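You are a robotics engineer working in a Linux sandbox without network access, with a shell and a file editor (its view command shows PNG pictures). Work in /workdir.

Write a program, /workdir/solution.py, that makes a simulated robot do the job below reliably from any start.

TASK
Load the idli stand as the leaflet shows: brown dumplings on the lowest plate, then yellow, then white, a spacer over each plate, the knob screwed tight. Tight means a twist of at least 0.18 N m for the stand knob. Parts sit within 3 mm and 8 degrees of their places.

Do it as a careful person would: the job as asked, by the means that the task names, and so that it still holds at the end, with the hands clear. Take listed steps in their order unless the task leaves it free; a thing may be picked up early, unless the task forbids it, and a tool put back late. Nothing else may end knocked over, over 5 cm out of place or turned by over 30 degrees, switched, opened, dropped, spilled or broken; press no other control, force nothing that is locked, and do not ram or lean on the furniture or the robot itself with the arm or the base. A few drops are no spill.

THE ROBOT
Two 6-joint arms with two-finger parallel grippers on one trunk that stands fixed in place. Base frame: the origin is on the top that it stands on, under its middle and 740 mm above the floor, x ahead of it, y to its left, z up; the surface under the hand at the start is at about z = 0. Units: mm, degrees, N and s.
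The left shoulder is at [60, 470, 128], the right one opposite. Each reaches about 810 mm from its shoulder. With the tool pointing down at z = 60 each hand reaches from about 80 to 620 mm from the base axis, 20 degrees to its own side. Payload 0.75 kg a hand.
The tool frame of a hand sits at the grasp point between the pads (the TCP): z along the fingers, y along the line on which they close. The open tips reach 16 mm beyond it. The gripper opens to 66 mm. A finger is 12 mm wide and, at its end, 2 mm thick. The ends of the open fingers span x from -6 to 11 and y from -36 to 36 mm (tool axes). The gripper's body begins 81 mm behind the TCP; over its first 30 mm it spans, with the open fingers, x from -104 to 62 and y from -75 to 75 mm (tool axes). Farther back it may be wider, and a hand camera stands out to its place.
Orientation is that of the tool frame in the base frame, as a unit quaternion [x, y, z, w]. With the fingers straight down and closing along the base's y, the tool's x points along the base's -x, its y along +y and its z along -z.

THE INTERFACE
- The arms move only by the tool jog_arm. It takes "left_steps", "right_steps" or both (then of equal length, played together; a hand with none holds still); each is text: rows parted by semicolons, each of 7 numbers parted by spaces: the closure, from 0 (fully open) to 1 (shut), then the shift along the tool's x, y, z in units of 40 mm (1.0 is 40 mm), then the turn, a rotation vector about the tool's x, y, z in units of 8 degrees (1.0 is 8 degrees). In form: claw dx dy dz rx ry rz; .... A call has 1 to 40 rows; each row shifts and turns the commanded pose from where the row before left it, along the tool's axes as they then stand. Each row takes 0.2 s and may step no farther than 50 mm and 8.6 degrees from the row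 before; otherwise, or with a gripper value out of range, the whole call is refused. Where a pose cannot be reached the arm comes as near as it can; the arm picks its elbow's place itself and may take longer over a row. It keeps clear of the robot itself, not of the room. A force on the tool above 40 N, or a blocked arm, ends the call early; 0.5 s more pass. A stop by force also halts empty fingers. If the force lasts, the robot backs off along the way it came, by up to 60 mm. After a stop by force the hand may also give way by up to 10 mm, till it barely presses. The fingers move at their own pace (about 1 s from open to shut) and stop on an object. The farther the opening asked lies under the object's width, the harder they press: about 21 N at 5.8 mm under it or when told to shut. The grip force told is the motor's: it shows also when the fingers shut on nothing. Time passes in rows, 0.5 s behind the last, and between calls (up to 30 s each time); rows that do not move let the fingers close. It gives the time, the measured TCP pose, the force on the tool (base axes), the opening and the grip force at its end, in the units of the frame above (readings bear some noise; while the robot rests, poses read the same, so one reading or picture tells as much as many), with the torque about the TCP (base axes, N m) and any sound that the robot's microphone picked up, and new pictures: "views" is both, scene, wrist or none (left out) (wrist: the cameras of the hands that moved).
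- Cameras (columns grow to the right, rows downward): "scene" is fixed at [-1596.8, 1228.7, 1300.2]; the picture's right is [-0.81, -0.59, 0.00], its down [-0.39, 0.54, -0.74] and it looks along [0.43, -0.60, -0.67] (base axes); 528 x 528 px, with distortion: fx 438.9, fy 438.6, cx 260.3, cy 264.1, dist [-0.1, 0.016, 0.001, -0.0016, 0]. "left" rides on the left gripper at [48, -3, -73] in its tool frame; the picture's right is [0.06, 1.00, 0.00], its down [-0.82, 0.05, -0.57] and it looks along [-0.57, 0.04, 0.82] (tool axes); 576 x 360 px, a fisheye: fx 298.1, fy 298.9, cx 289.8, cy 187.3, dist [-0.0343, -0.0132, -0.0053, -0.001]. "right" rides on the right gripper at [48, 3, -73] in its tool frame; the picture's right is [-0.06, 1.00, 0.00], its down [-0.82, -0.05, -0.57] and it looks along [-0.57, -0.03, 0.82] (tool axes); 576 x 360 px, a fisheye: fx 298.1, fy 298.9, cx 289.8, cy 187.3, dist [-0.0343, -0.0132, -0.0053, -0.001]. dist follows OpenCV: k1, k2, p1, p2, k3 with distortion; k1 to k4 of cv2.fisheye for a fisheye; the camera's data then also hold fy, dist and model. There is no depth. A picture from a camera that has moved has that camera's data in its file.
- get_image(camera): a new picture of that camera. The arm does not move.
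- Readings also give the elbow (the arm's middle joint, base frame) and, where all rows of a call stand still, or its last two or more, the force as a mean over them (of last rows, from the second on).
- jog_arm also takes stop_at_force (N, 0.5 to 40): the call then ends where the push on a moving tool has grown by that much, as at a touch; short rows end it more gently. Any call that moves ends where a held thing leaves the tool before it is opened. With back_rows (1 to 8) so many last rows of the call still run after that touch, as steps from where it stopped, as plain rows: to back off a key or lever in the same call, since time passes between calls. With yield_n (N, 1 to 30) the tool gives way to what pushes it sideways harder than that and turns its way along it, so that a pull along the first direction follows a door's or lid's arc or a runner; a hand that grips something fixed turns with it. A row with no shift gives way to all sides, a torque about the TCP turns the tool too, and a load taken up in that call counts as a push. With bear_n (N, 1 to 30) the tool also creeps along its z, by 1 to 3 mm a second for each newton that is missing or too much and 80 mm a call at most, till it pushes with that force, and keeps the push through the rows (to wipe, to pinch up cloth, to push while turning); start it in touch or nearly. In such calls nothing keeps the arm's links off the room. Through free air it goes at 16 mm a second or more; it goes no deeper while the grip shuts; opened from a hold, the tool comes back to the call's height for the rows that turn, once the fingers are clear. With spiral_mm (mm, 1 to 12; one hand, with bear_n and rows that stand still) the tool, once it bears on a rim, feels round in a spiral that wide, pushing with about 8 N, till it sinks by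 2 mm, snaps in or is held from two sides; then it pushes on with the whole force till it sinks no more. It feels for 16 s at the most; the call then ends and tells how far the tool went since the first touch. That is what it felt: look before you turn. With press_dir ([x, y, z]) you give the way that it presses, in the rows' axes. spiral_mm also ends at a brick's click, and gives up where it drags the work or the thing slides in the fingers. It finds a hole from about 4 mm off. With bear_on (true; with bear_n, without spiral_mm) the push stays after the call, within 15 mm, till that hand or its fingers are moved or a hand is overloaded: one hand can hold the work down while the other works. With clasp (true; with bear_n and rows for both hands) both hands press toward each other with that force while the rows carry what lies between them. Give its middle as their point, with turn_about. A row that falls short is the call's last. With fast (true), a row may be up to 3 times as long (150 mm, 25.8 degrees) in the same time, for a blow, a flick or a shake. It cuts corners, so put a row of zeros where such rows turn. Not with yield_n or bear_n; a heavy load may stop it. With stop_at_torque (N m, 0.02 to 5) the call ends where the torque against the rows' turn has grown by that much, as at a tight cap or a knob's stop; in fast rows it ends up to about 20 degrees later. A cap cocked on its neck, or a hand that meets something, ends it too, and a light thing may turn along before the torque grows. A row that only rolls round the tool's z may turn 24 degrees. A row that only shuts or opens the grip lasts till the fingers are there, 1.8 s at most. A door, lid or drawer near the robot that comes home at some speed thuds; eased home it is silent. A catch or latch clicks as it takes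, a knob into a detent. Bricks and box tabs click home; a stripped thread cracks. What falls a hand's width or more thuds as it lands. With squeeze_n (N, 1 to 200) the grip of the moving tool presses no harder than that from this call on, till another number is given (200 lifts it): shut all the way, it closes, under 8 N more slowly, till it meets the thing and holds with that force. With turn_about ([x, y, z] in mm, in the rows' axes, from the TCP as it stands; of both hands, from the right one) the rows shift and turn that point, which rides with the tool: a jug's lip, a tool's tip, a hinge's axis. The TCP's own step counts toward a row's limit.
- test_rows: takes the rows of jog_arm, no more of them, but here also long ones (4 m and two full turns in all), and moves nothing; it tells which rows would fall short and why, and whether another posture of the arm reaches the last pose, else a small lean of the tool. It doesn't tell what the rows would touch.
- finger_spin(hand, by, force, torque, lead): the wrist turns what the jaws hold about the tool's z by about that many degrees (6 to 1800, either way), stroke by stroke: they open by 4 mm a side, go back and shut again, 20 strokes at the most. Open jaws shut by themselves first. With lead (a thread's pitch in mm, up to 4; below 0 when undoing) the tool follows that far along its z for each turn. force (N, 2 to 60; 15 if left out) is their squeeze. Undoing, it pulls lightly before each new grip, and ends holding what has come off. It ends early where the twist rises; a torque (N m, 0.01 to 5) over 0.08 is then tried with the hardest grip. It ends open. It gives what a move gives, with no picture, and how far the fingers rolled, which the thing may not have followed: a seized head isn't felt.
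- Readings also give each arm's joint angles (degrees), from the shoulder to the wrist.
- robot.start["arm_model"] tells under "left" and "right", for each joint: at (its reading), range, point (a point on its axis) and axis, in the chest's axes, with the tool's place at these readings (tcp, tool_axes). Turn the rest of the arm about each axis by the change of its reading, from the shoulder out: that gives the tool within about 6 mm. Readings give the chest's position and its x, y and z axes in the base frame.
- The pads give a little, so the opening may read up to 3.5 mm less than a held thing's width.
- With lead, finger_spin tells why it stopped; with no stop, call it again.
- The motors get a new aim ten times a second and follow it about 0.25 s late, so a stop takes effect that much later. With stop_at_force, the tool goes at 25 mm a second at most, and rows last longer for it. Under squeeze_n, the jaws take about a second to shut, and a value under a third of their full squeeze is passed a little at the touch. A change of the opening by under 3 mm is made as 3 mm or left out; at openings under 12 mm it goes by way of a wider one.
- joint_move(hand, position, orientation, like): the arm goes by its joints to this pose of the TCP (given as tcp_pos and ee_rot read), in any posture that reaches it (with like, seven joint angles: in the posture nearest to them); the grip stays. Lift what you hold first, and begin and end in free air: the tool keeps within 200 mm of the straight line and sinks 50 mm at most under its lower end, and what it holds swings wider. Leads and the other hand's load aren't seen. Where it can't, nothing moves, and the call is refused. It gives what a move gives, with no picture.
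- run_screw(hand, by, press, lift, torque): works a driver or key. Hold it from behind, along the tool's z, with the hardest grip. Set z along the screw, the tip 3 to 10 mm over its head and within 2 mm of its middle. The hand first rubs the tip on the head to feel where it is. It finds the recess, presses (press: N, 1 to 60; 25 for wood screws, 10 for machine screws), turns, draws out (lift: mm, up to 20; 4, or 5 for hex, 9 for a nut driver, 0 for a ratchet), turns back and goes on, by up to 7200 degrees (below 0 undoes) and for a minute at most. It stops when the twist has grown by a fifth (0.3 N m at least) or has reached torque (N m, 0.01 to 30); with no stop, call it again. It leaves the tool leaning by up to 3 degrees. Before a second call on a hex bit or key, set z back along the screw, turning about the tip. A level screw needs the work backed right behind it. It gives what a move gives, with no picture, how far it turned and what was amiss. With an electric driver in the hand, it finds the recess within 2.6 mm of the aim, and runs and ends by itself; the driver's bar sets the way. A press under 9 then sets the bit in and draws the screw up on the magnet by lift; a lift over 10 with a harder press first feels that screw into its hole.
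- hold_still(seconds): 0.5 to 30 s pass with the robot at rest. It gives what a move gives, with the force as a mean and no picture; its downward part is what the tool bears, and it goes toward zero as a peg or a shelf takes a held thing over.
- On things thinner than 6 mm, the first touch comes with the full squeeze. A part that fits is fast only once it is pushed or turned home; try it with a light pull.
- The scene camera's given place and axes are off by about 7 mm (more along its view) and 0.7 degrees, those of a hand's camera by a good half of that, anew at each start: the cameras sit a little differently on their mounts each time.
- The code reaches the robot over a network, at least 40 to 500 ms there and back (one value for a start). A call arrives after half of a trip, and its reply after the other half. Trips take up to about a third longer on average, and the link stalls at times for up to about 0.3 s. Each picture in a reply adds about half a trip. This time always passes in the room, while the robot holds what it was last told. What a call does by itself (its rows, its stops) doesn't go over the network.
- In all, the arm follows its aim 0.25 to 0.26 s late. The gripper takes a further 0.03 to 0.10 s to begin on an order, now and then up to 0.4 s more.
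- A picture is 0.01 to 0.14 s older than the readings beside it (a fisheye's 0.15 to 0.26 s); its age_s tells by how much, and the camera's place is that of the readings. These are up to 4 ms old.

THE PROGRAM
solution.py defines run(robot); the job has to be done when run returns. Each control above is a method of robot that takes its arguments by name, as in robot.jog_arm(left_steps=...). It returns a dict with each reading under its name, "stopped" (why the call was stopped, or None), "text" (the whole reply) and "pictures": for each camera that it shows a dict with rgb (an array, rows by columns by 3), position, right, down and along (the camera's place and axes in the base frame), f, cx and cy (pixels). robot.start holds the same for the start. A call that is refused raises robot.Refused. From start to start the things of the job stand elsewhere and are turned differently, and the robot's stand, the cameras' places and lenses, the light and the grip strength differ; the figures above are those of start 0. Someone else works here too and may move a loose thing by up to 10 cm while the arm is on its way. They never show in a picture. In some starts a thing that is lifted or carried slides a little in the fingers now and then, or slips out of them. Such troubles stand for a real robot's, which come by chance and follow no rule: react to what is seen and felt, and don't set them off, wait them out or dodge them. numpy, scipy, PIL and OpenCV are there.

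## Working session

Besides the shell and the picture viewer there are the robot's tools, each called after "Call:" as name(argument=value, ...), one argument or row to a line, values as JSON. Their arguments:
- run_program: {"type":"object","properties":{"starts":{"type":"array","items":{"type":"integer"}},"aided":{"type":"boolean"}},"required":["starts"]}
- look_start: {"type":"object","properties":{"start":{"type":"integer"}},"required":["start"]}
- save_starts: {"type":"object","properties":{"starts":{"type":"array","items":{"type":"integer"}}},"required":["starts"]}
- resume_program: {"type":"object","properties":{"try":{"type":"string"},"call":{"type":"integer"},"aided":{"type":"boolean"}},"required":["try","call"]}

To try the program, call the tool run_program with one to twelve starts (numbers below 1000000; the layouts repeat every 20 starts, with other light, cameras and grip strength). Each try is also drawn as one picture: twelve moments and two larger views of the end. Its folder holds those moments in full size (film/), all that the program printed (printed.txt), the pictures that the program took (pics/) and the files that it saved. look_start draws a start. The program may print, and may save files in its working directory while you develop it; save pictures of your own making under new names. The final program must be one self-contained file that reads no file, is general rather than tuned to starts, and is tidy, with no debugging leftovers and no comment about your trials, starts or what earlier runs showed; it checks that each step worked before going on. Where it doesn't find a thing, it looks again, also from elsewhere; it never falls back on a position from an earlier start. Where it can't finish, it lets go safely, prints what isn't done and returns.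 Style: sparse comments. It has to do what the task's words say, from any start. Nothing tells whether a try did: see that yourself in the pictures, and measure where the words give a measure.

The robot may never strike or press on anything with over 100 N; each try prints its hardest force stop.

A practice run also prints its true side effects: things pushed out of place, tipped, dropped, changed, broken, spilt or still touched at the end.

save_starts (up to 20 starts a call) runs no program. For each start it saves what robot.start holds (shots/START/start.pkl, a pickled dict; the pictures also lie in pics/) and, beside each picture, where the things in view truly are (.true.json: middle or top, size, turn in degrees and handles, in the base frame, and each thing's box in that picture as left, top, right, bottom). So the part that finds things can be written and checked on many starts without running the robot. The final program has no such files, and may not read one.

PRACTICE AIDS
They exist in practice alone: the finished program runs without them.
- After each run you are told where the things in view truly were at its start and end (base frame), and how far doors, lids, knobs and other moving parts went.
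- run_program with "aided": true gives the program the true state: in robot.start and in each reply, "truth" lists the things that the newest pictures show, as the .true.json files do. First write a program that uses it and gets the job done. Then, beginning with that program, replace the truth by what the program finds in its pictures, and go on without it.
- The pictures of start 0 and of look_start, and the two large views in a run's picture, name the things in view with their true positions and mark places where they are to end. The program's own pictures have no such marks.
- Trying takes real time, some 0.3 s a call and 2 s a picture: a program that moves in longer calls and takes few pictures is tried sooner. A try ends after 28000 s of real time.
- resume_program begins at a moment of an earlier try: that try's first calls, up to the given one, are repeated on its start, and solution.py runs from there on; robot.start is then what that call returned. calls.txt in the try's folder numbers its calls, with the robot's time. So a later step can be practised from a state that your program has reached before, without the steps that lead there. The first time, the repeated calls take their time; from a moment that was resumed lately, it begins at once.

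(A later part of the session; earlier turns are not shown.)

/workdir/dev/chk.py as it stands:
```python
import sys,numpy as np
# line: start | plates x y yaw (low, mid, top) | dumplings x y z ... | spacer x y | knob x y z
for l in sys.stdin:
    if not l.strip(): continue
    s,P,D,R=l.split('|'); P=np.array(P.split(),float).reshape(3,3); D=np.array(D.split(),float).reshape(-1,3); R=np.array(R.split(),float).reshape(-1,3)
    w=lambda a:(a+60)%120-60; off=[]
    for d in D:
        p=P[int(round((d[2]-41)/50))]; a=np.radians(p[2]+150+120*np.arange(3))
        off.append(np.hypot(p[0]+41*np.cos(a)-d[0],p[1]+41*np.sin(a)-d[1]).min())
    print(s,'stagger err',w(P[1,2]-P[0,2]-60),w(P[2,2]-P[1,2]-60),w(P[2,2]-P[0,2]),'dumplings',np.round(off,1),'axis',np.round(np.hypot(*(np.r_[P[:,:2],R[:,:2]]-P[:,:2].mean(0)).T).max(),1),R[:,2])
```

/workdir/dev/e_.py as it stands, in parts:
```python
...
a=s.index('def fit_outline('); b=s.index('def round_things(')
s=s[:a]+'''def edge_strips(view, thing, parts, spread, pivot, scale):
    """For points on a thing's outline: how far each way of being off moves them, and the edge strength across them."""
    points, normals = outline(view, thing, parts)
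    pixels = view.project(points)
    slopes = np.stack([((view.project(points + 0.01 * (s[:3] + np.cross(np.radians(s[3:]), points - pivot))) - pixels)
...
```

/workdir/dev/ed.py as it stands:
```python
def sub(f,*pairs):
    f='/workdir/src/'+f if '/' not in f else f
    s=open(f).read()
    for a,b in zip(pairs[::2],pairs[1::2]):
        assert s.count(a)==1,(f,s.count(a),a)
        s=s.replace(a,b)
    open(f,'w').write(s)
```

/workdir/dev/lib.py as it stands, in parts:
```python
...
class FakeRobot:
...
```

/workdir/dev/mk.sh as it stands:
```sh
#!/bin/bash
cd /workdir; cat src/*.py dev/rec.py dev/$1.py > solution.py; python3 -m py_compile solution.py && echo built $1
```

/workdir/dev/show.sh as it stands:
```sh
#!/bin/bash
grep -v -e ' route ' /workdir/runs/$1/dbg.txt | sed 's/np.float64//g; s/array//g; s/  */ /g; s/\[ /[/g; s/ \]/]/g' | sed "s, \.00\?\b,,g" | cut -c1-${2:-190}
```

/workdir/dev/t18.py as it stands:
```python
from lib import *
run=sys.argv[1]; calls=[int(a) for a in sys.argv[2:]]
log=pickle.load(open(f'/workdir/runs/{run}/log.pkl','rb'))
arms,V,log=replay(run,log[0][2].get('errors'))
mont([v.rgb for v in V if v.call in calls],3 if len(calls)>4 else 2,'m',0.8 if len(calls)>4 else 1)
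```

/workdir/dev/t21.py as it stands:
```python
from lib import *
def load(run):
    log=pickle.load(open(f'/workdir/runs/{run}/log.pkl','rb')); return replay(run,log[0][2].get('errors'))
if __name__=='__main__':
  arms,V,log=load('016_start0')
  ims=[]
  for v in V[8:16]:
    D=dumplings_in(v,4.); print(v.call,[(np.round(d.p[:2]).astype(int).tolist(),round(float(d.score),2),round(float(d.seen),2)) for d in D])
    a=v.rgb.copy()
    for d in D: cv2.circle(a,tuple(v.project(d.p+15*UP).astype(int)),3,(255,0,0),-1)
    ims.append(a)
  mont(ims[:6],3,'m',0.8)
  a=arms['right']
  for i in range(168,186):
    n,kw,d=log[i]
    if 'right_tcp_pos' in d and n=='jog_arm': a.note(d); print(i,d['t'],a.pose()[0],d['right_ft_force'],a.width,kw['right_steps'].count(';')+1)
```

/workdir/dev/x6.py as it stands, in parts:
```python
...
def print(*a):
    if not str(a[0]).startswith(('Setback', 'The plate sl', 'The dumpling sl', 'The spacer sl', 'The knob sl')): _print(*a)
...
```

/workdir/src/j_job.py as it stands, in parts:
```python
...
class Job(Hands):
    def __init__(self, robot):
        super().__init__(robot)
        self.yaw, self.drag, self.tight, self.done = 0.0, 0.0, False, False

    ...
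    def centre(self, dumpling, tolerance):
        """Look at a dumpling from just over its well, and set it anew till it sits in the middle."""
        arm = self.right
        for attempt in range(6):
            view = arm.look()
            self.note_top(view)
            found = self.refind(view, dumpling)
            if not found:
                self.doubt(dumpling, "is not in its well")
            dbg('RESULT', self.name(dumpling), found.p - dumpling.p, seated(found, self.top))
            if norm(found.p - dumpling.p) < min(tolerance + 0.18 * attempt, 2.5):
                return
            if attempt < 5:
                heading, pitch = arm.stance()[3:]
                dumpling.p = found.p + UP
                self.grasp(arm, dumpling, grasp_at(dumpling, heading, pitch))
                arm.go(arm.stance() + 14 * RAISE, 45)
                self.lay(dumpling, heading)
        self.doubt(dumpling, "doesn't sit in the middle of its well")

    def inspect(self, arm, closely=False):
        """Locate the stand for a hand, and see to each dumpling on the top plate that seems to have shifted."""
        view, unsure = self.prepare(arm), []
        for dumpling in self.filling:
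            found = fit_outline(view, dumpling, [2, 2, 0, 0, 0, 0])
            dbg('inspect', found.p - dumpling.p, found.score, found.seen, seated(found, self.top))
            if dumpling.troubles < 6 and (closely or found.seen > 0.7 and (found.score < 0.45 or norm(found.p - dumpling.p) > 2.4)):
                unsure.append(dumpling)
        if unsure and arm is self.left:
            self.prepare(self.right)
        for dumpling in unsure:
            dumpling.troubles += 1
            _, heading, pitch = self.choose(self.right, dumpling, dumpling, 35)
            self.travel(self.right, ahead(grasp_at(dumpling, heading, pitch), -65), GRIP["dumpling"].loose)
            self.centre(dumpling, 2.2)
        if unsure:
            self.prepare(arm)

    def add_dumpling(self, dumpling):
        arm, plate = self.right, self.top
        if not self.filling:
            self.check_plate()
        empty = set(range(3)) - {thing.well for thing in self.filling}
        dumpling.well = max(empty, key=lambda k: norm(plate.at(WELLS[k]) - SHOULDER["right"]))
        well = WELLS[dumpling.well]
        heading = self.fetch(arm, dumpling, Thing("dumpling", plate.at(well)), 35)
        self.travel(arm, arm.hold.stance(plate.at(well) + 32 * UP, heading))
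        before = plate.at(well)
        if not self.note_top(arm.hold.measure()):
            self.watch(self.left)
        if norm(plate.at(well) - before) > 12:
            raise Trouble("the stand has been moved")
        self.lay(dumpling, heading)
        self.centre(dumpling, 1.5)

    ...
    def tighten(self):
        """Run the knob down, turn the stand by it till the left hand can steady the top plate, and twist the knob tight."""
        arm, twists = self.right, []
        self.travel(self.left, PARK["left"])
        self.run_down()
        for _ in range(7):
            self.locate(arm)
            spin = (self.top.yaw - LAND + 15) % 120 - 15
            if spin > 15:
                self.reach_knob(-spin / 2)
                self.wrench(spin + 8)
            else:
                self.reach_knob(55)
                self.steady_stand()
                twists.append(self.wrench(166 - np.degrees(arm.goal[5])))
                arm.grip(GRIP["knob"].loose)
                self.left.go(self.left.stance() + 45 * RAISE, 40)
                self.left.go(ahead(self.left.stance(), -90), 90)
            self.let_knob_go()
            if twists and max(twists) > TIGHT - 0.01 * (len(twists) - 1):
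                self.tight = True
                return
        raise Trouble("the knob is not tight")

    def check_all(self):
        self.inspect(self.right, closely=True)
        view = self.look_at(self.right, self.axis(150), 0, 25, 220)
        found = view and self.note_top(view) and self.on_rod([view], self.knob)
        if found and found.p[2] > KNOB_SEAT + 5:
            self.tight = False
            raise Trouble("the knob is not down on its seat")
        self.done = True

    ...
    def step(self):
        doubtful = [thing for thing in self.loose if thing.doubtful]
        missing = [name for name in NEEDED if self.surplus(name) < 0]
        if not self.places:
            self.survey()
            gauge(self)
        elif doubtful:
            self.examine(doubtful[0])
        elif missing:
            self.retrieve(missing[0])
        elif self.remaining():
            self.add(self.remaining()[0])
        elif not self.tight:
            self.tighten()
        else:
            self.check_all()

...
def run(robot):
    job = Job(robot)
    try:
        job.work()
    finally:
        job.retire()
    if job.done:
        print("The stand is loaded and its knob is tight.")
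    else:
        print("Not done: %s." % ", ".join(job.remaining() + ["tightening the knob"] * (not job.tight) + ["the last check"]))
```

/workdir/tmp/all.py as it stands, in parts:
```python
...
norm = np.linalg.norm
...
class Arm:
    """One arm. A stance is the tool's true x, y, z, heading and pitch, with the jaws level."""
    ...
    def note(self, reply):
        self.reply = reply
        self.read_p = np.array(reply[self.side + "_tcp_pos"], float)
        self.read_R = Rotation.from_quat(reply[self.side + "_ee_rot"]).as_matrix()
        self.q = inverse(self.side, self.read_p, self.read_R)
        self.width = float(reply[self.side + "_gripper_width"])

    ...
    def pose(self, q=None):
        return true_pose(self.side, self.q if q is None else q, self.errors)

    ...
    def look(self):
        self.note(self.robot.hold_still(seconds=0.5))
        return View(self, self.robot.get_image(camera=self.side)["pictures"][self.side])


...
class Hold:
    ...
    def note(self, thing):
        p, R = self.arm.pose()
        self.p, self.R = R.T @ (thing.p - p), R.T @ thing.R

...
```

View /workdir/tmp/m.png

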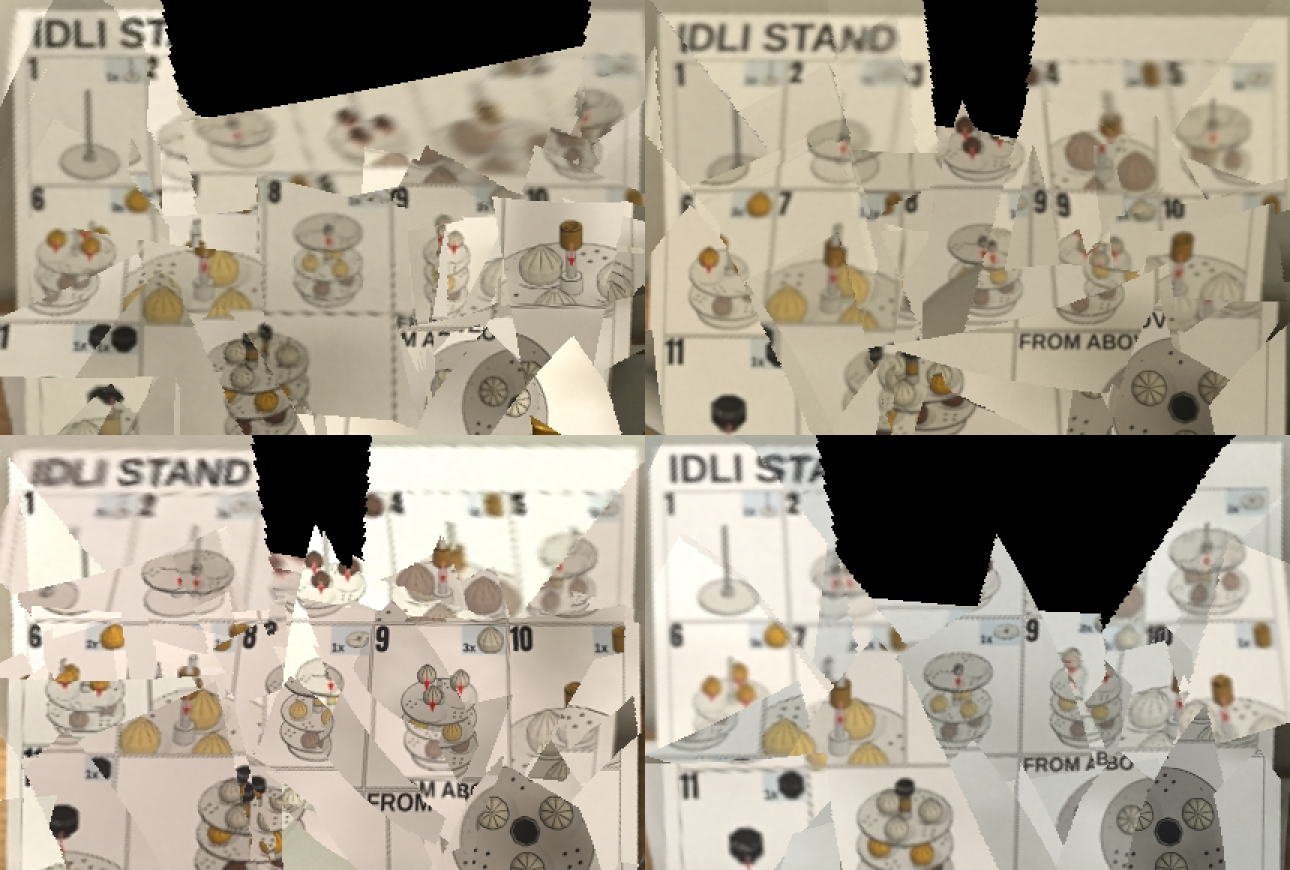

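```bash
cd /workdir/dev; cat > e.py <<'E'
from ed import sub
sub('j_job.py','''min(tolerance + 0.18 * attempt, 2.5)''','''min(tolerance + 0.2 * attempt, 2.4)''','''self.centre(dumpling, 1.5)''','''self.centre(dumpling, 1.25)''',
'''self.centre(dumpling, 2.2)''','''self.centre(dumpling, 2.0)''','''norm(found.p - dumpling.p) > 2.4)):''','''norm(found.p - dumpling.p) > 2.2)):''',
'''self.yaw, self.drag, self.tight, self.done = 0.0, 0.0, False, False''','''self.yaw, self.drag, self.tightness, self.done = 0.0, 0.0, 0.0, False''',
'''                self.tight = True
''','''                self.tightness = max(twists)
''','''            self.tight = False
''','''            self.tightness = 0.0
''','''elif not self.tight:''','''elif not self.tightness:''','''(not job.tight)''','''(not job.tightness)''',
'''print("The stand is loaded and its knob is tight.")''','''print("The stand is loaded, and its knob is tightened with %.2f N m." % job.tightness)''')
E
python3 e.py; cd ..; dev/mk.sh x3; cat dev/x3.py
```

```text
built x3
_run = run
def run(robot): dev_run(robot, _run)
```

Call:
run_program(
  starts=[225,226,228,229,230,231,232,233],
  aided=true,
)

```text
start 225: the program ran to its end; ended at 1333 s after 824 calls; force stops 0; side effects: none; picture: runs/041_start225/film.png
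truly, at the start (base frame, mm): idli stand middle [327.0, -14.0, 92.0], turned -101.0 degrees; idli plate middle [299.0, 213.0, 18.0], turned -90.0 degrees; brown dumpling middle [259.0, -167.0, 23.0], turned -88.0 degrees; brown dumpling middle [331.0, -239.0, 23.0], turned -88.0 degrees; brown dumpling middle [403.0, -311.0, 23.0], turned -88.0 degrees; idli plate middle [299.0, 377.0, 18.0], turned -90.0 degrees; brass spacer middle [468.0, -196.0, 15.0], turned -88.0 degrees; yellow dumpling middle [328.0, -164.0, 23.0], turned -88.0 degrees; yellow dumpling middle [400.0, -236.0, 23.0], turned -88.0 degrees; yellow dumpling middle [265.0, -317.0, 23.0], turned -88.0 degrees; idli plate middle [441.0, 295.0, 18.0], turned -90.0 degrees; brass spacer middle [470.0, -251.0, 15.0], turned -88.0 degrees; white dumpling middle [397.0, -161.0, 23.0], turned -88.0 degrees; white dumpling middle [262.0, -242.0, 23.0], turned -88.0 degrees; white dumpling middle [334.0, -314.0, 23.0], turned -88.0 degrees; stand knob middle [473.0, -316.0, 16.0], turned -88.0 degrees
truly, at the end (base frame, mm): idli stand middle [288.0, -50.0, 92.0], turned 132.0 degrees; idli plate middle [287.0, -49.0, 34.0], turned -126.0 degrees; brown dumpling middle [253.0, -26.0, 41.0], turned 90.0 degrees; idli plate middle [287.0, -50.0, 134.0], turned -127.0 degrees; yellow dumpling middle [292.0, -8.0, 91.0], turned 149.0 degrees; idli plate middle [287.0, -50.0, 84.0], turned 174.0 degrees; brass spacer middle [288.0, -50.0, 159.0], turned 136.0 degrees; white dumpling middle [283.0, -90.0, 141.0], turned 112.0 degrees; white dumpling middle [326.0, -34.0, 141.0], turned 88.0 degrees; white dumpling middle [255.0, -25.0, 141.0], turned -175.0 degrees; stand knob middle [288.0, -50.0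, 181.0], turned 124.0 degrees; blue tray middle [364.0, -238.0, 7.0], turned -88.0 degrees; green tray middle [370.0, 295.0, 7.0], turned -90.0 degrees
Setback: the knob beside it is new there
The stand is loaded, and its knob is tightened with 0.34 N m.

start 226: the program ran to its end; ended at 2197 s after 1410 calls; force stops 0; side effects: none; picture: runs/041_start226/film.png
truly, at the start (base frame, mm): idli stand middle [309.0, 34.0, 92.0], turned -89.0 degrees; idli plate middle [251.0, 201.0, 18.0], turned -89.0 degrees; brass spacer middle [425.0, -133.0, 15.0], turned -90.0 degrees; brown dumpling middle [218.0, -150.0, 23.0], turned -90.0 degrees; brown dumpling middle [287.0, -225.0, 23.0], turned -90.0 degrees; brown dumpling middle [356.0, -300.0, 23.0], turned -90.0 degrees; idli plate middle [248.0, 365.0, 18.0], turned -89.0 degrees; brass spacer middle [425.0, -188.0, 15.0], turned -90.0 degrees; yellow dumpling middle [287.0, -150.0, 23.0], turned -90.0 degrees; yellow dumpling middle [356.0, -225.0, 23.0], turned -90.0 degrees; yellow dumpling middle [218.0, -300.0, 23.0], turned -90.0 degrees; idli plate middle [391.0, 286.0, 18.0], turned -89.0 degrees; brass spacer middle [425.0, -243.0, 15.0], turned -90.0 degrees; white dumpling middle [356.0, -150.0, 23.0], turned -90.0 degrees; white dumpling middle [218.0, -225.0, 23.0], turned -90.0 degrees; white dumpling middle [287.0, -300.0, 23.0], turned -90.0 degrees
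truly, at the end (base frame, mm): idli stand middle [284.0, -32.0, 92.0], turned -116.0 degrees; idli plate middle [284.0, -33.0, 34.0], turned -22.0 degrees; brown dumpling middle [259.0, -1.0, 41.0], turned -49.0 degrees; brown dumpling middle [269.0, -70.0, 41.0], turned -162.0 degrees; idli plate middle [284.0, -32.0, 134.0], turned -8.0 degrees; yellow dumpling middle [298.0, 6.0, 91.0], turned 78.0 degrees; yellow dumpling middle [245.0, -40.0, 91.0], turned 158.0 degrees; idli plate middle [285.0, -32.0, 84.0], turned -78.0 degrees; brass spacer middle [284.0, -32.0, 159.0], turned -116.0 degrees; white dumpling middle [320.0, -19.0, 141.0], turned -129.0 degrees; white dumpling middle [253.0, -5.0, 141.0], turned -162.0 degrees; white dumpling middle [278.0, -72.0, 141.0], turned -70.0 degrees; stand knob middle [284.0, -32.0, 181.0], turned -129.0 degrees; green tray middle [320.0, 284.0, 7.0], turned -89.0 degrees; blue tray middle [320.0, -225.0, 7.0], turned -90.0 degrees
Setback: the knob beside it is new there
Setback: the dumpling is not in its well
Setback: a dumpling is not to be found
Setback: a dumpling is not to be found
Setback: a dumpling is not to be found
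Setback: a dumpling is not to be found
Setback: a dumpling is not to be found
Setback: a dumpling is not to be found
Setback: a dumpling is not to be found
Setback: the dumpling is not where it was
Setback: the dumpling is not where it was
Setback: the dumpling is not where it was
Setback: the dumpling is not where it was
Not done: white, the last check.

start 228: the program ran to its end; ended at 1313 s after 893 calls; force stops 0; side effects: none; picture: runs/041_start228/film.png
truly, at the start (base frame, mm): idli stand middle [327.0, -74.0, 92.0], turned -88.0 degrees; idli plate middle [249.0, 113.0, 18.0], turned -90.0 degrees; brown dumpling middle [218.0, -250.0, 23.0], turned -90.0 degrees; brown dumpling middle [287.0, -325.0, 23.0], turned -90.0 degrees; brown dumpling middle [356.0, -400.0, 23.0], turned -90.0 degrees; idli plate middle [249.0, 277.0, 18.0], turned -90.0 degrees; brass spacer middle [425.0, -288.0, 15.0], turned -90.0 degrees; yellow dumpling middle [287.0, -250.0, 23.0], turned -90.0 degrees; yellow dumpling middle [356.0, -325.0, 23.0], turned -90.0 degrees; yellow dumpling middle [218.0, -400.0, 23.0], turned -90.0 degrees; idli plate middle [391.0, 195.0, 18.0], turned -90.0 degrees; brass spacer middle [425.0, -343.0, 15.0], turned -90.0 degrees; white dumpling middle [356.0, -250.0, 23.0], turned -90.0 degrees; white dumpling middle [218.0, -325.0, 23.0], turned -90.0 degrees; white dumpling middle [287.0, -400.0, 23.0], turned -90.0 degrees; stand knob middle [425.0, -408.0, 16.0], turned -90.0 degrees
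truly, at the end (base frame, mm): idli stand middle [328.0, -75.0, 92.0], turned -151.0 degrees; idli plate middle [328.0, -75.0, 34.0], turned -118.0 degrees; brown dumpling middle [292.0, -57.0, 41.0], turned 101.0 degrees; idli plate middle [329.0, -75.0, 134.0], turned -121.0 degrees; yellow dumpling middle [363.0, -93.0, 91.0], turned 15.0 degrees; yellow dumpling middle [328.0, -32.0, 91.0], turned 171.0 degrees; yellow dumpling middle [293.0, -95.0, 91.0], turned 125.0 degrees; idli plate middle [328.0, -74.0, 84.0], turned 60.0 degrees; brass spacer middle [328.0, -75.0, 159.0], turned 176.0 degrees; white dumpling middle [364.0, -55.0, 141.0], turned -114.0 degrees; white dumpling middle [329.0, -114.0, 141.0], turned 166.0 degrees; white dumpling middle [294.0, -53.0, 141.0], turned -119.0 degrees; stand knob middle [328.0, -75.0, 181.0], turned -8.0 degrees; blue tray middle [320.0, -325.0, 7.0], turned -90.0 degrees; green tray middle [320.0, 195.0, 7.0], turned -90.0 degrees; leaflet middle [571.0, -85.0, 133.0], turned -90.0 degrees
Setback: the spacer was missed by the fingers
The stand is loaded, and its knob is tightened with 0.35 N m.

start 229: the program ran to its end; ended at 1344 s after 826 calls; force stops 0; side effects: none; picture: runs/041_start229/film.png
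truly, at the start (base frame, mm): idli stand middle [319.0, -25.0, 92.0], turned -109.0 degrees; idli plate middle [249.0, 163.0, 18.0], turned -90.0 degrees; brass spacer middle [425.0, -183.0, 15.0], turned -90.0 degrees; brown dumpling middle [218.0, -200.0, 23.0], turned -90.0 degrees; brown dumpling middle [287.0, -275.0, 23.0], turned -90.0 degrees; brown dumpling middle [356.0, -350.0, 23.0], turned -90.0 degrees; idli plate middle [249.0, 327.0, 18.0], turned -90.0 degrees; brass spacer middle [425.0, -238.0, 15.0], turned -90.0 degrees; yellow dumpling middle [287.0, -200.0, 23.0], turned -90.0 degrees; yellow dumpling middle [356.0, -275.0, 23.0], turned -90.0 degrees; yellow dumpling middle [218.0, -350.0, 23.0], turned -90.0 degrees; idli plate middle [391.0, 245.0, 18.0], turned -90.0 degrees; brass spacer middle [425.0, -293.0, 15.0], turned -90.0 degrees; white dumpling middle [356.0, -200.0, 23.0], turned -90.0 degrees; white dumpling middle [218.0, -275.0, 23.0], turned -90.0 degrees; white dumpling middle [287.0, -350.0, 23.0], turned -90.0 degrees
truly, at the end (base frame, mm): idli plate middle [304.0, -68.0, 34.0], turned -13.0 degrees; brown dumpling middle [274.0, -40.0, 41.0], turned -134.0 degrees; idli plate middle [303.0, -67.0, 134.0], turned -17.0 degrees; yellow dumpling middle [314.0, -29.0, 91.0], turned 133.0 degrees; idli plate middle [304.0, -67.0, 84.0], turned -75.0 degrees; brass spacer middle [304.0, -67.0, 159.0], turned -110.0 degrees; white dumpling middle [344.0, -59.0, 141.0], turned -28.0 degrees; white dumpling middle [275.0, -38.0, 141.0], turned -32.0 degrees; white dumpling middle [292.0, -105.0, 141.0], turned -62.0 degrees; stand knob middle [304.0, -67.0, 181.0], turned 151.0 degrees; blue tray middle [320.0, -275.0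, 7.0], turned -90.0 degrees; green tray middle [320.0, 245.0, 7.0], turned -90.0 degrees; leaflet middle [571.0, -35.0, 133.0], turned -90.0 degrees
Setback: the dumpling is not where it was
Setback: the knob beside it is new there
The stand is loaded, and its knob is tightened with 0.34 N m.

start 230: the program ran to its end; ended at 1383 s after 804 calls; force stops 0; side effects: none; picture: runs/041_start230/film.png
truly, at the start (base frame, mm): idli stand middle [327.0, 39.0, 92.0], turned -85.0 degrees; idli plate middle [249.0, 213.0, 18.0], turned -90.0 degrees; brass spacer middle [424.0, -169.0, 15.0], turned -91.0 degrees; brown dumpling middle [217.0, -182.0, 23.0], turned -91.0 degrees; brown dumpling middle [285.0, -258.0, 23.0], turned -91.0 degrees; brown dumpling middle [352.0, -334.0, 23.0], turned -91.0 degrees; idli plate middle [249.0, 377.0, 18.0], turned -90.0 degrees; brass spacer middle [423.0, -224.0, 15.0], turned -91.0 degrees; yellow dumpling middle [286.0, -183.0, 23.0], turned -91.0 degrees; yellow dumpling middle [354.0, -259.0, 23.0], turned -91.0 degrees; yellow dumpling middle [214.0, -332.0, 23.0], turned -91.0 degrees; idli plate middle [391.0, 295.0, 18.0], turned -90.0 degrees; brass spacer middle [422.0, -279.0, 15.0], turned -91.0 degrees; white dumpling middle [355.0, -184.0, 23.0], turned -91.0 degrees; white dumpling middle [216.0, -257.0, 23.0], turned -91.0 degrees; white dumpling middle [283.0, -333.0, 23.0], turned -91.0 degrees
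truly, at the end (base frame, mm): idli stand middle [293.0, -67.0, 92.0], turned -97.0 degrees; idli plate middle [293.0, -68.0, 34.0], turned -8.0 degrees; brown dumpling middle [261.0, -42.0, 41.0], turned -35.0 degrees; idli plate middle [293.0, -68.0, 134.0], turned -4.0 degrees; yellow dumpling middle [297.0, -27.0, 91.0], turned 147.0 degrees; idli plate middle [293.0, -68.0, 84.0], turned -63.0 degrees; brass spacer middle [293.0, -68.0, 159.0], turned -100.0 degrees; white dumpling middle [330.0, -50.0, 141.0], turned -126.0 degrees; white dumpling middle [260.0, -43.0, 141.0], turned -124.0 degrees; white dumpling middle [290.0, -109.0, 141.0], turned -60.0 degrees; stand knob middle [293.0, -67.0, 181.0], turned 158.0 degrees; green tray middle [320.0, 295.0, 7.0], turned -90.0 degrees; blue tray middle [318.0, -259.0, 7.0], turned -91.0 degrees
Setback: the knob beside it is new there
The stand is loaded, and its knob is tightened with 0.34 N m.

start 231: the program ran to its end; ended at 1751 s after 1068 calls; force stops 0; side effects: none; picture: runs/041_start231/film.png
truly, at the start (base frame, mm): idli stand middle [306.0, 42.0, 92.0], turned -90.0 degrees; idli plate middle [249.0, 210.0, 18.0], turned -89.0 degrees; brass spacer middle [425.0, -133.0, 15.0], turned -90.0 degrees; brown dumpling middle [218.0, -150.0, 23.0], turned -90.0 degrees; brown dumpling middle [287.0, -225.0, 23.0], turned -90.0 degrees; brown dumpling middle [356.0, -300.0, 23.0], turned -90.0 degrees; idli plate middle [247.0, 374.0, 18.0], turned -89.0 degrees; brass spacer middle [425.0, -188.0, 15.0], turned -90.0 degrees; yellow dumpling middle [287.0, -150.0, 23.0], turned -90.0 degrees; yellow dumpling middle [356.0, -225.0, 23.0], turned -90.0 degrees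; yellow dumpling middle [218.0, -300.0, 23.0], turned -90.0 degrees; idli plate middle [390.0, 294.0, 18.0], turned -89.0 degrees; brass spacer middle [425.0, -243.0, 15.0], turned -90.0 degrees; white dumpling middle [356.0, -150.0, 23.0], turned -90.0 degrees; white dumpling middle [218.0, -225.0, 23.0], turned -90.0 degrees; white dumpling middle [287.0, -300.0, 23.0], turned -90.0 degrees
truly, at the end (base frame, mm): idli stand middle [287.0, -23.0, 92.0], turned -145.0 degrees; idli plate middle [287.0, -23.0, 34.0], turned -117.0 degrees; brown dumpling middle [320.0, 1.0, 42.0], turned -140.0 degrees; brown dumpling middle [251.0, -4.0, 41.0], turned 103.0 degrees; idli plate middle [287.0, -23.0, 134.0], turned -121.0 degrees; yellow dumpling middle [287.0, 18.0, 91.0], turned 173.0 degrees; yellow dumpling middle [251.0, -44.0, 91.0], turned 148.0 degrees; idli plate middle [287.0, -23.0, 84.0], turned -180.0 degrees; brass spacer middle [287.0, -23.0, 159.0], turned -155.0 degrees; white dumpling middle [322.0, -4.0, 141.0], turned 142.0 degrees; white dumpling middle [285.0, -63.0, 141.0], turned 153.0 degrees; white dumpling middle [252.0, -1.0, 141.0], turned -137.0 degrees; stand knob middle [287.0, -23.0, 181.0], turned -160.0 degrees; green tray middle [319.0, 293.0, 7.0], turned -89.0 degrees; blue tray middle [320.0, -225.0, 7.0], turned -90.0 degrees
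Setback: the knob beside it is new there
Setback: the knob beside it is new there
Setback: the knob doesn't go on the rod
The stand is loaded, and its knob is tightened with 0.36 N m.

start 232: the program ran to its end; ended at 1501 s after 891 calls; force stops 0; side effects: none; picture: runs/041_start232/film.png
truly, at the start (base frame, mm): idli stand middle [363.0, -41.0, 92.0], turned -97.0 degrees; idli plate middle [303.0, 177.0, 18.0], turned -90.0 degrees; brass spacer middle [475.0, -183.0, 15.0], turned -90.0 degrees; brown dumpling middle [268.0, -200.0, 23.0], turned -90.0 degrees; brown dumpling middle [337.0, -275.0, 23.0], turned -90.0 degrees; brown dumpling middle [406.0, -350.0, 23.0], turned -90.0 degrees; idli plate middle [302.0, 341.0, 18.0], turned -90.0 degrees; brass spacer middle [475.0, -238.0, 15.0], turned -90.0 degrees; yellow dumpling middle [337.0, -200.0, 23.0], turned -90.0 degrees; yellow dumpling middle [406.0, -275.0, 23.0], turned -90.0 degrees; yellow dumpling middle [268.0, -350.0, 23.0], turned -90.0 degrees; idli plate middle [445.0, 259.0, 18.0], turned -90.0 degrees; brass spacer middle [475.0, -293.0, 15.0], turned -90.0 degrees; white dumpling middle [406.0, -200.0, 23.0], turned -90.0 degrees; white dumpling middle [268.0, -275.0, 23.0], turned -90.0 degrees; white dumpling middle [337.0, -350.0, 23.0], turned -90.0 degrees
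truly, at the end (base frame, mm): idli plate middle [301.0, -67.0, 34.0], turned -130.0 degrees; brown dumpling middle [269.0, -41.0, 41.0], turned 73.0 degrees; idli plate middle [301.0, -67.0, 134.0], turned -133.0 degrees; yellow dumpling middle [309.0, -26.0, 91.0], turned 155.0 degrees; idli plate middle [301.0, -67.0, 84.0], turned 168.0 degrees; brass spacer middle [301.0, -68.0, 159.0], turned 132.0 degrees; white dumpling middle [293.0, -106.0, 141.0], turned 149.0 degrees; white dumpling middle [340.0, -55.0, 141.0], turned 85.0 degrees; white dumpling middle [271.0, -39.0, 141.0], turned -167.0 degrees; stand knob middle [301.0, -67.0, 181.0], turned -125.0 degrees; blue tray middle [370.0, -275.0, 7.0], turned -90.0 degrees; green tray middle [373.0, 259.0, 7.0], turned -90.0 degrees
Setback: the knob beside it is new there
The stand is loaded, and its knob is tightened with 0.37 N m.

start 233: the program ran to its end; ended at 2930 s after 1985 calls; force stops 1, the hardest at 40 N; side effects: none; picture: runs/041_start233/film.png
truly, at the start (base frame, mm): idli stand middle [313.0, 34.0, 92.0], turned -114.0 degrees; idli plate middle [251.0, 229.0, 18.0], turned -89.0 degrees; brass spacer middle [420.0, -121.0, 15.0], turned -91.0 degrees; brown dumpling middle [213.0, -134.0, 23.0], turned -91.0 degrees; brown dumpling middle [280.0, -210.0, 23.0], turned -91.0 degrees; brown dumpling middle [347.0, -287.0, 23.0], turned -91.0 degrees; idli plate middle [248.0, 393.0, 18.0], turned -89.0 degrees; brass spacer middle [419.0, -176.0, 15.0], turned -91.0 degrees; yellow dumpling middle [282.0, -135.0, 23.0], turned -91.0 degrees; yellow dumpling middle [349.0, -212.0, 23.0], turned -91.0 degrees; yellow dumpling middle [209.0, -284.0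, 23.0], turned -91.0 degrees; idli plate middle [392.0, 313.0, 18.0], turned -89.0 degrees; brass spacer middle [418.0, -231.0, 15.0], turned -91.0 degrees; white dumpling middle [351.0, -137.0, 23.0], turned -91.0 degrees; white dumpling middle [211.0, -209.0, 23.0], turned -91.0 degrees; white dumpling middle [278.0, -285.0, 23.0], turned -91.0 degrees
truly, at the end (base frame, mm): idli stand middle [163.0, 80.0, 92.0], turned 175.0 degrees; idli plate middle [163.0, 80.0, 34.0], turned -132.0 degrees; brown dumpling middle [198.0, 93.0, 42.0], turned -138.0 degrees; brown dumpling middle [152.0, 40.0, 41.0], turned 173.0 degrees; idli plate middle [163.0, 80.0, 134.0], turned -134.0 degrees; yellow dumpling middle [390.0, 253.0, 18.0], turned 74.0 degrees; yellow dumpling middle [247.0, 161.0, 18.0], turned -31.0 degrees; yellow dumpling middle [126.0, 73.0, 88.0], turned 111.0 degrees; idli plate middle [163.0, 80.0, 84.0], turned 167.0 degrees; brass spacer middle [163.0, 80.0, 159.0], turned -153.0 degrees; white dumpling middle [388.0, 59.0, 18.0], turned 158.0 degrees; white dumpling middle [90.0, -45.0, 14.0], turned -177.0 degrees; white dumpling middle [355.0, 58.0, 19.0], turned 58.0 degrees; stand knob middle [163.0, 80.0, 181.0], turned -91.0 degrees; green tray middle [320.0, 312.0, 7.0], turned -89.0 degrees; blue tray middle [313.0, -211.0, 7.0], turned -91.0 degrees
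Setback: the knob beside it is new there
Setback: the fingers missed the knob
Setback: a knob is not to be found
Setback: a knob is not to be found
Setback: a knob is not to be found
Setback: a knob is not to be found
Setback: a knob is not to be found
Setback: a knob is not to be found
Setback: a knob is not to be found
Setback: a knob is not to be found
Setback: a knob is not to be found
Setback: a knob is not to be found
Setback: a knob is not to be found
Setback: a knob is not to be found
Setback: a knob is not to be found
Setback: a knob is not to be found
Setback: a knob is not to be found
Setback: a knob is not to be found
Setback: a knob is not to be found
Not done: knob, tightening the knob, the last check.
```

```bash
cd /workdir/dev; n=$(grep -n "missed the knob" ../runs/041_start233/dbg.txt | head -1 | cut -d: -f1); sed -n "$((n-34)),$((n+8))p" ../runs/041_start233/dbg.txt | grep -v " stroke \| settled " | cut -c1-170; grep -n HALT ../runs/041_start233/dbg.txt | cut -c1-250
```

```text
639  898.8 knob grip 30.80 [ 1.62 -0.82  0.14] [261.29 -13.92 190.64]
650  921.6 knob grip 29.40 [ 4.81 -3.2  -0.26] [264.48 -16.3  188.21]
660  943.8 knob grip 29.80 [ 2.72 -2.11 -0.53] [262.39 -15.21 189.44]
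672  967.2 knob grip 30.80 [ 2.22 -1.32 -0.23] [261.89 -14.42 189.64]
685  991.1 knob grip 29.60 [ 0.52 -0.51 -0.41] [260.19 -13.61 189.56]
695 1012.9 knob grip 30.20 [ 1.3   0.2  -0.12] [260.98 -12.9  187.75]
708 1037.3 knob grip 0.00 [-0.58 -0.7  -0.38] [259.09 -13.8  188.87]
708 1037.3 SETBACK the fingers missed the knob 
711 1041.8 SNAP 711 16
711 1041.8 route right 2 [246.16 -36.84 294.72  60.35   4.  ]
715 1051.0 route right 2 [239.83 -20.46 301.35  20.35  12.  ]
718 1054.5 route right 2 [277.38 -50.47 289.92 115.35  12.  ]
721 1059.5 on rod knob [0.46 0.   1.17] 0.33 1.00 -1.34 [ 0.    0.07 -0.16] T(27.9 14.7 -8.7 t0)
721 1059.5 route right 2 [195.19 -68.8  281.6   40.82  -8.  ]
724 1063.8 route right 2 [265.84 -98.08 281.6   94.15  -8.  ]
727 1068.9 route right 2 [330.83 -30.29 190.66  23.87  -2.  ]
875:1782 2618.8 HALT stopped in row 3 (right hand): the force on the tool passed its limit at 40 N (the readings are from after the stop); the commanded pose is now the measured one []
```

```bash
cd /workdir/dev; awk '$1>=596 && $1<=711' ../runs/041_start233/dbg.txt | grep -v " settled \| route " | cut -c1-150; grep -E " place | survey" ../runs/041_start233/dbg.txt | cut -c1-150; ./show.sh 041_start233 150 | grep -E "examine|stand up" | head -20 | cut -c1-170
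```

```text
597  820.2 probe 14 [-0.27  1.26  2.67] 176.46 T(-0.1 -0.9 1.0 t0) T(-0.3 0.4 0.0 t0)
598  824.4 leave knob [ 1.07  0.   -0.86] miss [-0.37  1.27  2.37] T(-1.3 0.1 0.4 t0)
600  827.8 SNAP 600 17
605  838.0 sight right plate [ 0.34 -0.24  0.  ] 0.76 0.99 146.73 11 0.20 T(-0.6 0.7 0.0 y0 t0)
609  845.4 on rod knob [2.57 0.36 5.15] 0.77 1.00 -0.69 [ 0.    0.06 -0.11] T(-3.2 0.3 -5.6 t0)
614  850.1 friction 0.06
620  856.3 knob grip 29.30 [0.32 0.09 1.09] [259.99 -13.01 189.57]
622  860.2 stroke 0.02 [ 0.11 -0.29  3.61]
623  863.0 stroke 0.06 [-0.98 -0.19  3.42]
624  865.9 stroke 0.03 [-0.59 -0.59  3.01]
631  878.8 knob grip 28.10 [ 0.31 -1.    0.09] [259.99 -14.1  188.96]
633  882.8 stroke 0.01 [ 0.01 -1.39  2.6 ]
634  885.5 stroke 0.00 [-0.49 -1.29  2.2 ]
635  888.3 stroke 0.05 [-0.59 -1.39  1.9 ]
639  898.8 knob grip 30.80 [ 1.62 -0.82  0.14] [261.29 -13.92 190.64]
641  902.8 stroke 0.05 [ 0.32 -1.82  2.96]
642  905.6 stroke 0.03 [-3.47 -0.31  2.91]
643  908.4 stroke 0.09 [ 0.82 -1.71  2.76]
650  921.6 knob grip 29.40 [ 4.81 -3.2  -0.26] [264.48 -16.3  188.21]
652  925.6 stroke 0.06 [ 1.51 -2.98  2.4 ]
653  928.4 stroke 0.03 [-2.79 -0.88  2.13]
654  931.1 stroke 0.05 [-1.49 -0.18  1.93]
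660  943.8 knob grip 29.80 [ 2.72 -2.11 -0.53] [262.39 -15.21 189.44]
662  947.8 stroke 0.07 [-0.28 -2.9   2.11]
663  950.5 stroke 0.05 [-3.48 -0.4   1.94]
664  953.3 stroke 0.04 [-1.08 -0.79  1.82]
672  967.2 knob grip 30.80 [ 2.22 -1.32 -0.23] [261.89 -14.42 189.64]
674  971.1 stroke 0.05 [-0.78 -2.2   2.4 ]
675  973.9 stroke 0.03 [-3.58 -0.11  2.34]
676  976.7 stroke -0.02 [-2.68  0.9   2.14]
685  991.1 knob grip 29.60 [ 0.52 -0.51 -0.41] [260.19 -13.61 189.56]
687  995.0 stroke 0.06 [-1.78 -1.3   2.42]
688  997.8 stroke 0.05 [-4.58  0.5   2.06]
689 1000.8 stroke 0.07 [-2.68  0.61  1.75]
695 1012.9 knob grip 30.20 [ 1.3   0.2  -0.12] [260.98 -12.9  187.75]
697 1016.8 stroke 0.03 [-1.79 -1.28  2.43]
698 1019.7 stroke 0.09 [-5.49  1.52  2.08]
699 1022.5 stroke 0.12 [-1.79 -0.28  2.34]
708 1037.3 knob grip 0.00 [-0.58 -0.7  -0.38] [259.09 -13.8  188.87]
708 1037.3 SETBACK the fingers missed the knob 
711 1041.8 SNAP 711 16
 51   69.8 survey {'stand': 1, 'plate': 3, 'spacer': 3, 'knob': 1, 'dumpling': 9} matched 17 cast [ 0.01  0.03 -0.07]
 54   76.4 place [314.03  33.41   0.  ] [256. -12.   0.] 498.18 68.47
231 331.3 examine knob [438.79 -94.57 3.5] 3
739 1087.3 examine knob [322.6 6.16 124.5] 3
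751 1104.9 examine knob [282.3 -1.41 124.5] 3
760 1121.1 examine knob [440.38 -106.15 3.5] 3
812 1196.7 examine knob [260.24 154.5 3.5] 2
856 1263.6 examine knob [326.83 19.23 124.5] 3
867 1282.7 examine knob [417.84 54.05 3.5] 3
896 1325.7 examine knob [437.06 -102.35 3.5] 3
963 1417.6 examine knob [291.48 -66.03 124.5] 3
1006 1483.0 examine knob [326.06 9.26 124.5] 3
1033 1521.3 examine knob [323.77 0.85 124.5] 3
1060 1559.7 examine knob [284.86 -8.98 124.5] 3
1110 1631.7 examine knob [323.86 -1.16 124.5] 3
1171 1721.1 examine knob [330.61 -23.5 124.5] 3
1238 1812.1 examine knob [308.88 -5.67 124.5] 3
1254 1834.2 examine knob [440.94 -106.46 3.5] 3
1317 1922.3 examine knob [328.59 -61.72 3.5] 3
1359 1988.9 examine knob [318.71 -6.81 124.5] 3
1386 2028.6 examine knob [304.85 -9.93 124.5] 3
1409 2062.7 examine knob [325.45 -23.21 124.5] 3
```

```bash
cd /workdir/dev; python3 - <<'E'
from t21 import *
log=pickle.load(open('/workdir/runs/041_start233/log.pkl','rb')); a=Arm(FakeRobot(log[0][2]),'right'); a.errors=log[0][2]['errors']['right']
last=None
for i,(n,kw,d) in enumerate(log):
    if 694<=i<=712 and 'right_tcp_pos' in d:
        a.note(d); print(i,n[:4],kw.get('right_steps','').count(';')+1,a.pose()[0].round(1),'q6 %.0f'%np.degrees(a.q[5]),'w',a.width,d['right_ft_force'],d['right_moment'][2],d.get('sound') or '')
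    if i>600 and d.get('truth') and d.get('pictures'):
        S=[(t['name'][-5:],t['centre'],t['tilt']) for t in d['truth'] if 'knob' in t['name']]
        W=sum('white' in t['name'] and t['centre'][2]>130 for t in d['truth'])
        if S and (last is None or norm(np.subtract(S[0][1],last))>3): print('   truth',i,S,'whites',W); last=S[0][1]
E
python3 t18.py 041_start233 715 718 721
```

```text
   truth 605 [(' knob', [259.0, -12.0, 188.0], 0)] whites 3
694 jog_ 1 [259.5 -12.7 187.9] q6 -136 w 45.8 [-4.3, -8.9, -3.4] -0.08 
695 jog_ 1 [261.  -12.9 187.8] q6 -136 w 30.2 [-1.4, -2.7, 1.6] -0.06 
696 jog_ 3 [261.  -12.9 187.7] q6 -136 w 30.2 [4.5, 8.8, 6.6] 0.01 
697 jog_ 11 [257.9 -14.4 187.3] q6 -47 w 30.2 [1.2, 2.2, 4.0] 0.09 
698 jog_ 11 [254.2 -11.6 186.9] q6 43 w 30.2 [0.7, 5.1, 3.0] 0.15 
699 jog_ 11 [257.9 -13.4 187.2] q6 133 w 28.3 [0.9, 4.0, -0.4] 0.17 
700 jog_ 1 [258.4 -13.5 187.2] q6 133 w 46.4 [-0.1, 2.4, 0.6] 0.06 
701 jog_ 33 [270.3 -18.  188.6] q6 -135 w 46.2 [3.7, 1.5, 2.9] -0.11 
702 jog_ 3 [269.4 -16.9 188.9] q6 -136 w 46.2 [-1.4, -9.5, -3.1] -0.09 
703 jog_ 1 [268.5 -16.4 188.9] q6 -136 w 46.2 [-1.1, -7.2, -1.4] -0.03 
704 jog_ 1 [265. -15. 189.] q6 -136 w 46.2 [-2.2, -8.8, -3.1] -0.13 
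705 jog_ 1 [261.6 -13.3 189.3] q6 -136 w 46.2 [6.5, 9.0, 4.3] -0.04 
706 jog_ 1 [261.2 -13.2 189.3] q6 -136 w 46.2 [5.9, 7.7, 3.9] 0.01 
707 jog_ 1 [260.7 -13.1 189.3] q6 -136 w 46.2 [7.2, 7.9, 3.4] 0.0 
708 jog_ 1 [259.1 -13.8 188.9] q6 -136 w 0.0 [2.1, 0.2, -1.5] 0.0 
709 hold 1 [259.  -13.8 189. ] q6 -136 w 0.0 [3.3, 3.3, -0.4] -0.03 
710 jog_ 4 [257.8 -12.  220.6] q6 -136 w 0.0 [-2.4, -8.4, -3.6] -0.01 
711 hold 1 [257.8 -11.9 220.6] q6 -136 w 0.0 [-2.3, -7.5, -3.8] -0.03 
712 jog_ 28 [240.2 -34.4 293.6] q6 5 w 0.0 [2.5, 4.8, 2.4] 0.06 
   truth 715 [(' knob', [288.0, 2.0, 181.0], 0)] whites 3
   truth 867 [(' knob', [289.0, -9.0, 181.0], 0)] whites 3
   truth 1119 [(' knob', [292.0, -20.0, 181.0], 0)] whites 3
   truth 1350 [(' knob', [285.0, -25.0, 181.0], 0)] whites 3
   truth 1507 [(' knob', [292.0, -15.0, 181.0], 0)] whites 1
   truth 1585 [(' knob', [283.0, 4.0, 181.0], 0)] whites 1
   truth 1618 [(' knob', [264.0, 37.0, 181.0], 0)] whites 1
   truth 1631 [(' knob', [210.0, 57.0, 191.0], 17)] whites 1
   truth 1634 [(' knob', [161.0, 38.0, 186.0], 31)] whites 1
   truth 1637 [(' knob', [159.0, 45.0, 186.0], 31)] whites 1
   truth 1640 [(' knob', [211.0, -24.0, 181.0], 0)] whites 1
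   truth 1708 [(' knob', [186.0, 13.0, 182.0], 0)] whites 1
   truth 1712 [(' knob', [186.0, 10.0, 181.0], 0)] whites 1
   truth 1766 [(' knob', [168.0, 39.0, 189.0], 10)] whites 1
   truth 1769 [(' knob', [193.0, 15.0, 181.0], 0)] whites 1
   truth 1778 [(' knob', [161.0, 36.0, 181.0], 0)] whites 1
   truth 1781 [(' knob', [155.0, 43.0, 181.0], 0)] whites 1
   truth 1819 [(' knob', [156.0, 57.0, 181.0], 0)] whites 1
   truth 1855 [(' knob', [157.0, 63.0, 181.0], 0)] whites 1
   truth 1878 [(' knob', [163.0, 77.0, 181.0], 0)] whites 0
```

View /workdir/tmp/m.png

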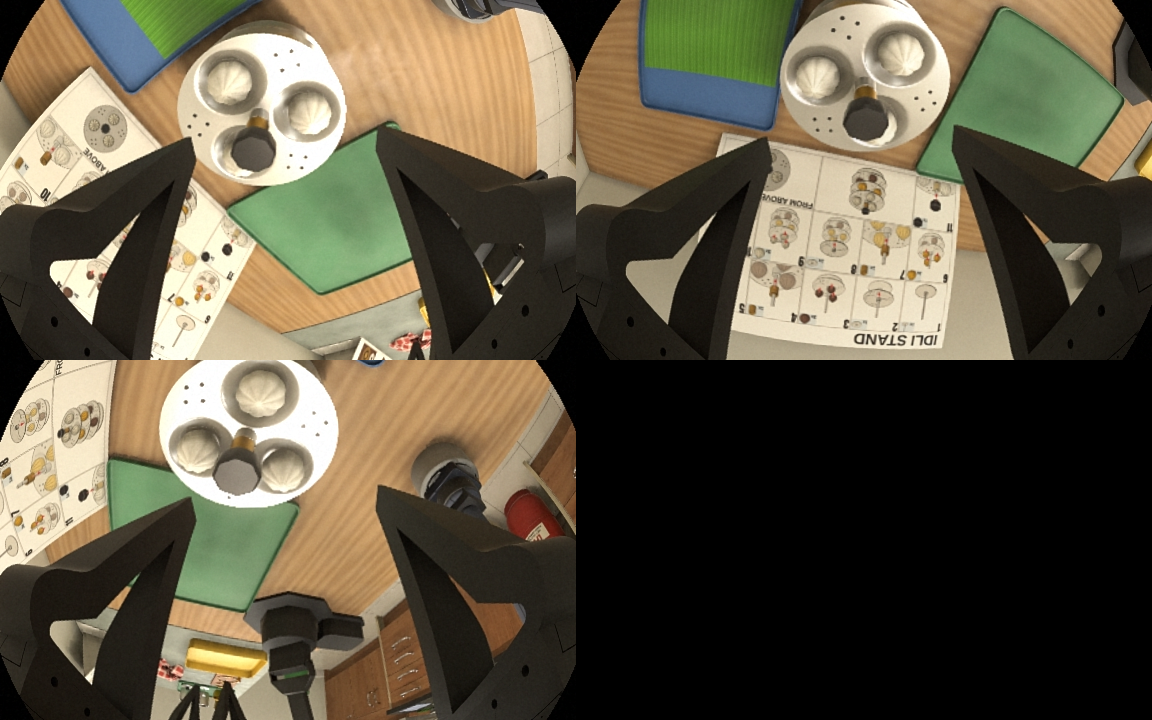

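```bash
cd /workdir/dev; cat > t65.py <<'E'
from t21 import *
for r in sorted(glob.glob('/workdir/runs/%s*'%sys.argv[1])):
    log=pickle.load(open(r+'/log.pkl','rb')); a=Arm(FakeRobot(log[0][2]),'right'); a.errors=log[0][2]['errors']['right']; out=[]; prev=None
    for i,(n,kw,d) in enumerate(log):
        if 'right_tcp_pos' in d:
            a.note(d); p=a.pose()[0]
            if kw.get('right_steps','').count(';')==32 and abs(p[2]-189)<6 and np.degrees(a.q[5])<-100 and 40<a.width<50:
                out.append('%.0f,%.0f(%.0f,%.0f)'%(*(p-prev)[:2],*(a.read_p-pr)[:2])); P=p; Q=np.degrees(a.q)
            prev=p; pr=a.read_p
    if out: print(r[-8:],P[:2].round(),Q[[0,2,4]].round(),' '.join(out))
E
python3 t65.py 041; python3 t65.py 033
```

```text
start225 [286. -46.] [62. 50. 92.] 0,0(0,0) 1,-0(1,-0) 1,-0(1,-0) 1,1(1,1) 1,1(1,1) -0,1(-0,1) -1,-2(-1,-2)
start226 [279. -33.] [63. 48. 93.] -0,2(-0,2) -0,-0(-0,-0) 1,2(1,2) -0,0(-0,0) 1,-0(1,-0) 1,0(1,0) 0,-1(0,-1)
start228 [329. -75.] [56. 51. 94.] -0,-0(-0,-0) 0,0(0,0) 2,1(2,1) -0,-1(-0,-1) 1,-0(1,-0) 1,-1(1,-1) 0,0(0,0) -0,-1(-0,-1)
start229 [299. -66.] [60. 55. 91.] -1,-1(-1,-1) -0,-1(0,-1) -0,-1(-0,-1) 0,1(0,1) -1,-0(-0,-0) -1,-2(-1,-2) -1,-0(-1,-0)
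start230 [292. -66.] [61. 56. 90.] -0,-1(-0,-1) -1,-2(-1,-2) 0,-0(0,-0) -0,0(-0,0) 1,-1(1,-1) 0,-1(0,-1) 1,-1(1,-1)
start231 [288. -25.] [62. 42. 97.] -0,1(-0,1) -0,-0(-0,-0) -1,-2(-1,-2) 0,1(0,1) 1,1(1,1) 0,-2(0,-2) 1,-2(1,-2)
start232 [299. -66.] [60. 54. 93.] -2,-1(-2,-1) -1,-0(-1,-0) -1,-1(-1,-1) 0,0(0,0) -1,0(-1,0) -0,-1(-0,-1) 0,-1(0,-1) -0,-1(0,-1)
start233 [270. -18.] [65. 44. 95.] 0,0(0,0) -0,-1(-0,-1) -0,-1(-0,-1) 1,-0(1,-0) 1,-0(1,-0) -0,-1(-0,-1) 1,-1(1,-1) 12,-4(12,-4)
start106 [285. -31.] [62. 47. 93.] 1,1(1,1) 1,-1(1,-1) -1,-1(-1,-0) 0,2(0,2) 0,1(0,1) 0,-1(0,-1) 1,-1(1,-1)
start110 [294. -63.] [61. 54. 92.] -0,0(-0,0) -0,0(-0,0) 0,-1(0,-1) 0,-0(0,-0) 1,2(1,2) 1,-0(1,0) 0,1(0,1)
start113 [258. -10.] [67. 44. 95.] -1,1(-1,1) -0,1(-0,2) 1,0(1,0) 1,1(1,1) -0,-1(-0,-1) 1,-1(1,-1) 0,-3(0,-3) 1,1(1,1)
start114 [300. -66.] [60. 55. 89.] -1,-1(-1,-1) -1,0(-0,0) 1,1(1,1) 1,2(1,2) -0,1(-0,1) 0,0(0,0) 0,0(0,0)
start116 [298. -65.] [57. 55. 92.] -0,1(-0,1) -0,0(-0,0) 0,0(0,0) -0,-0(-0,0) -0,0(-0,0) 0,1(0,1) -0,1(-0,1)
```

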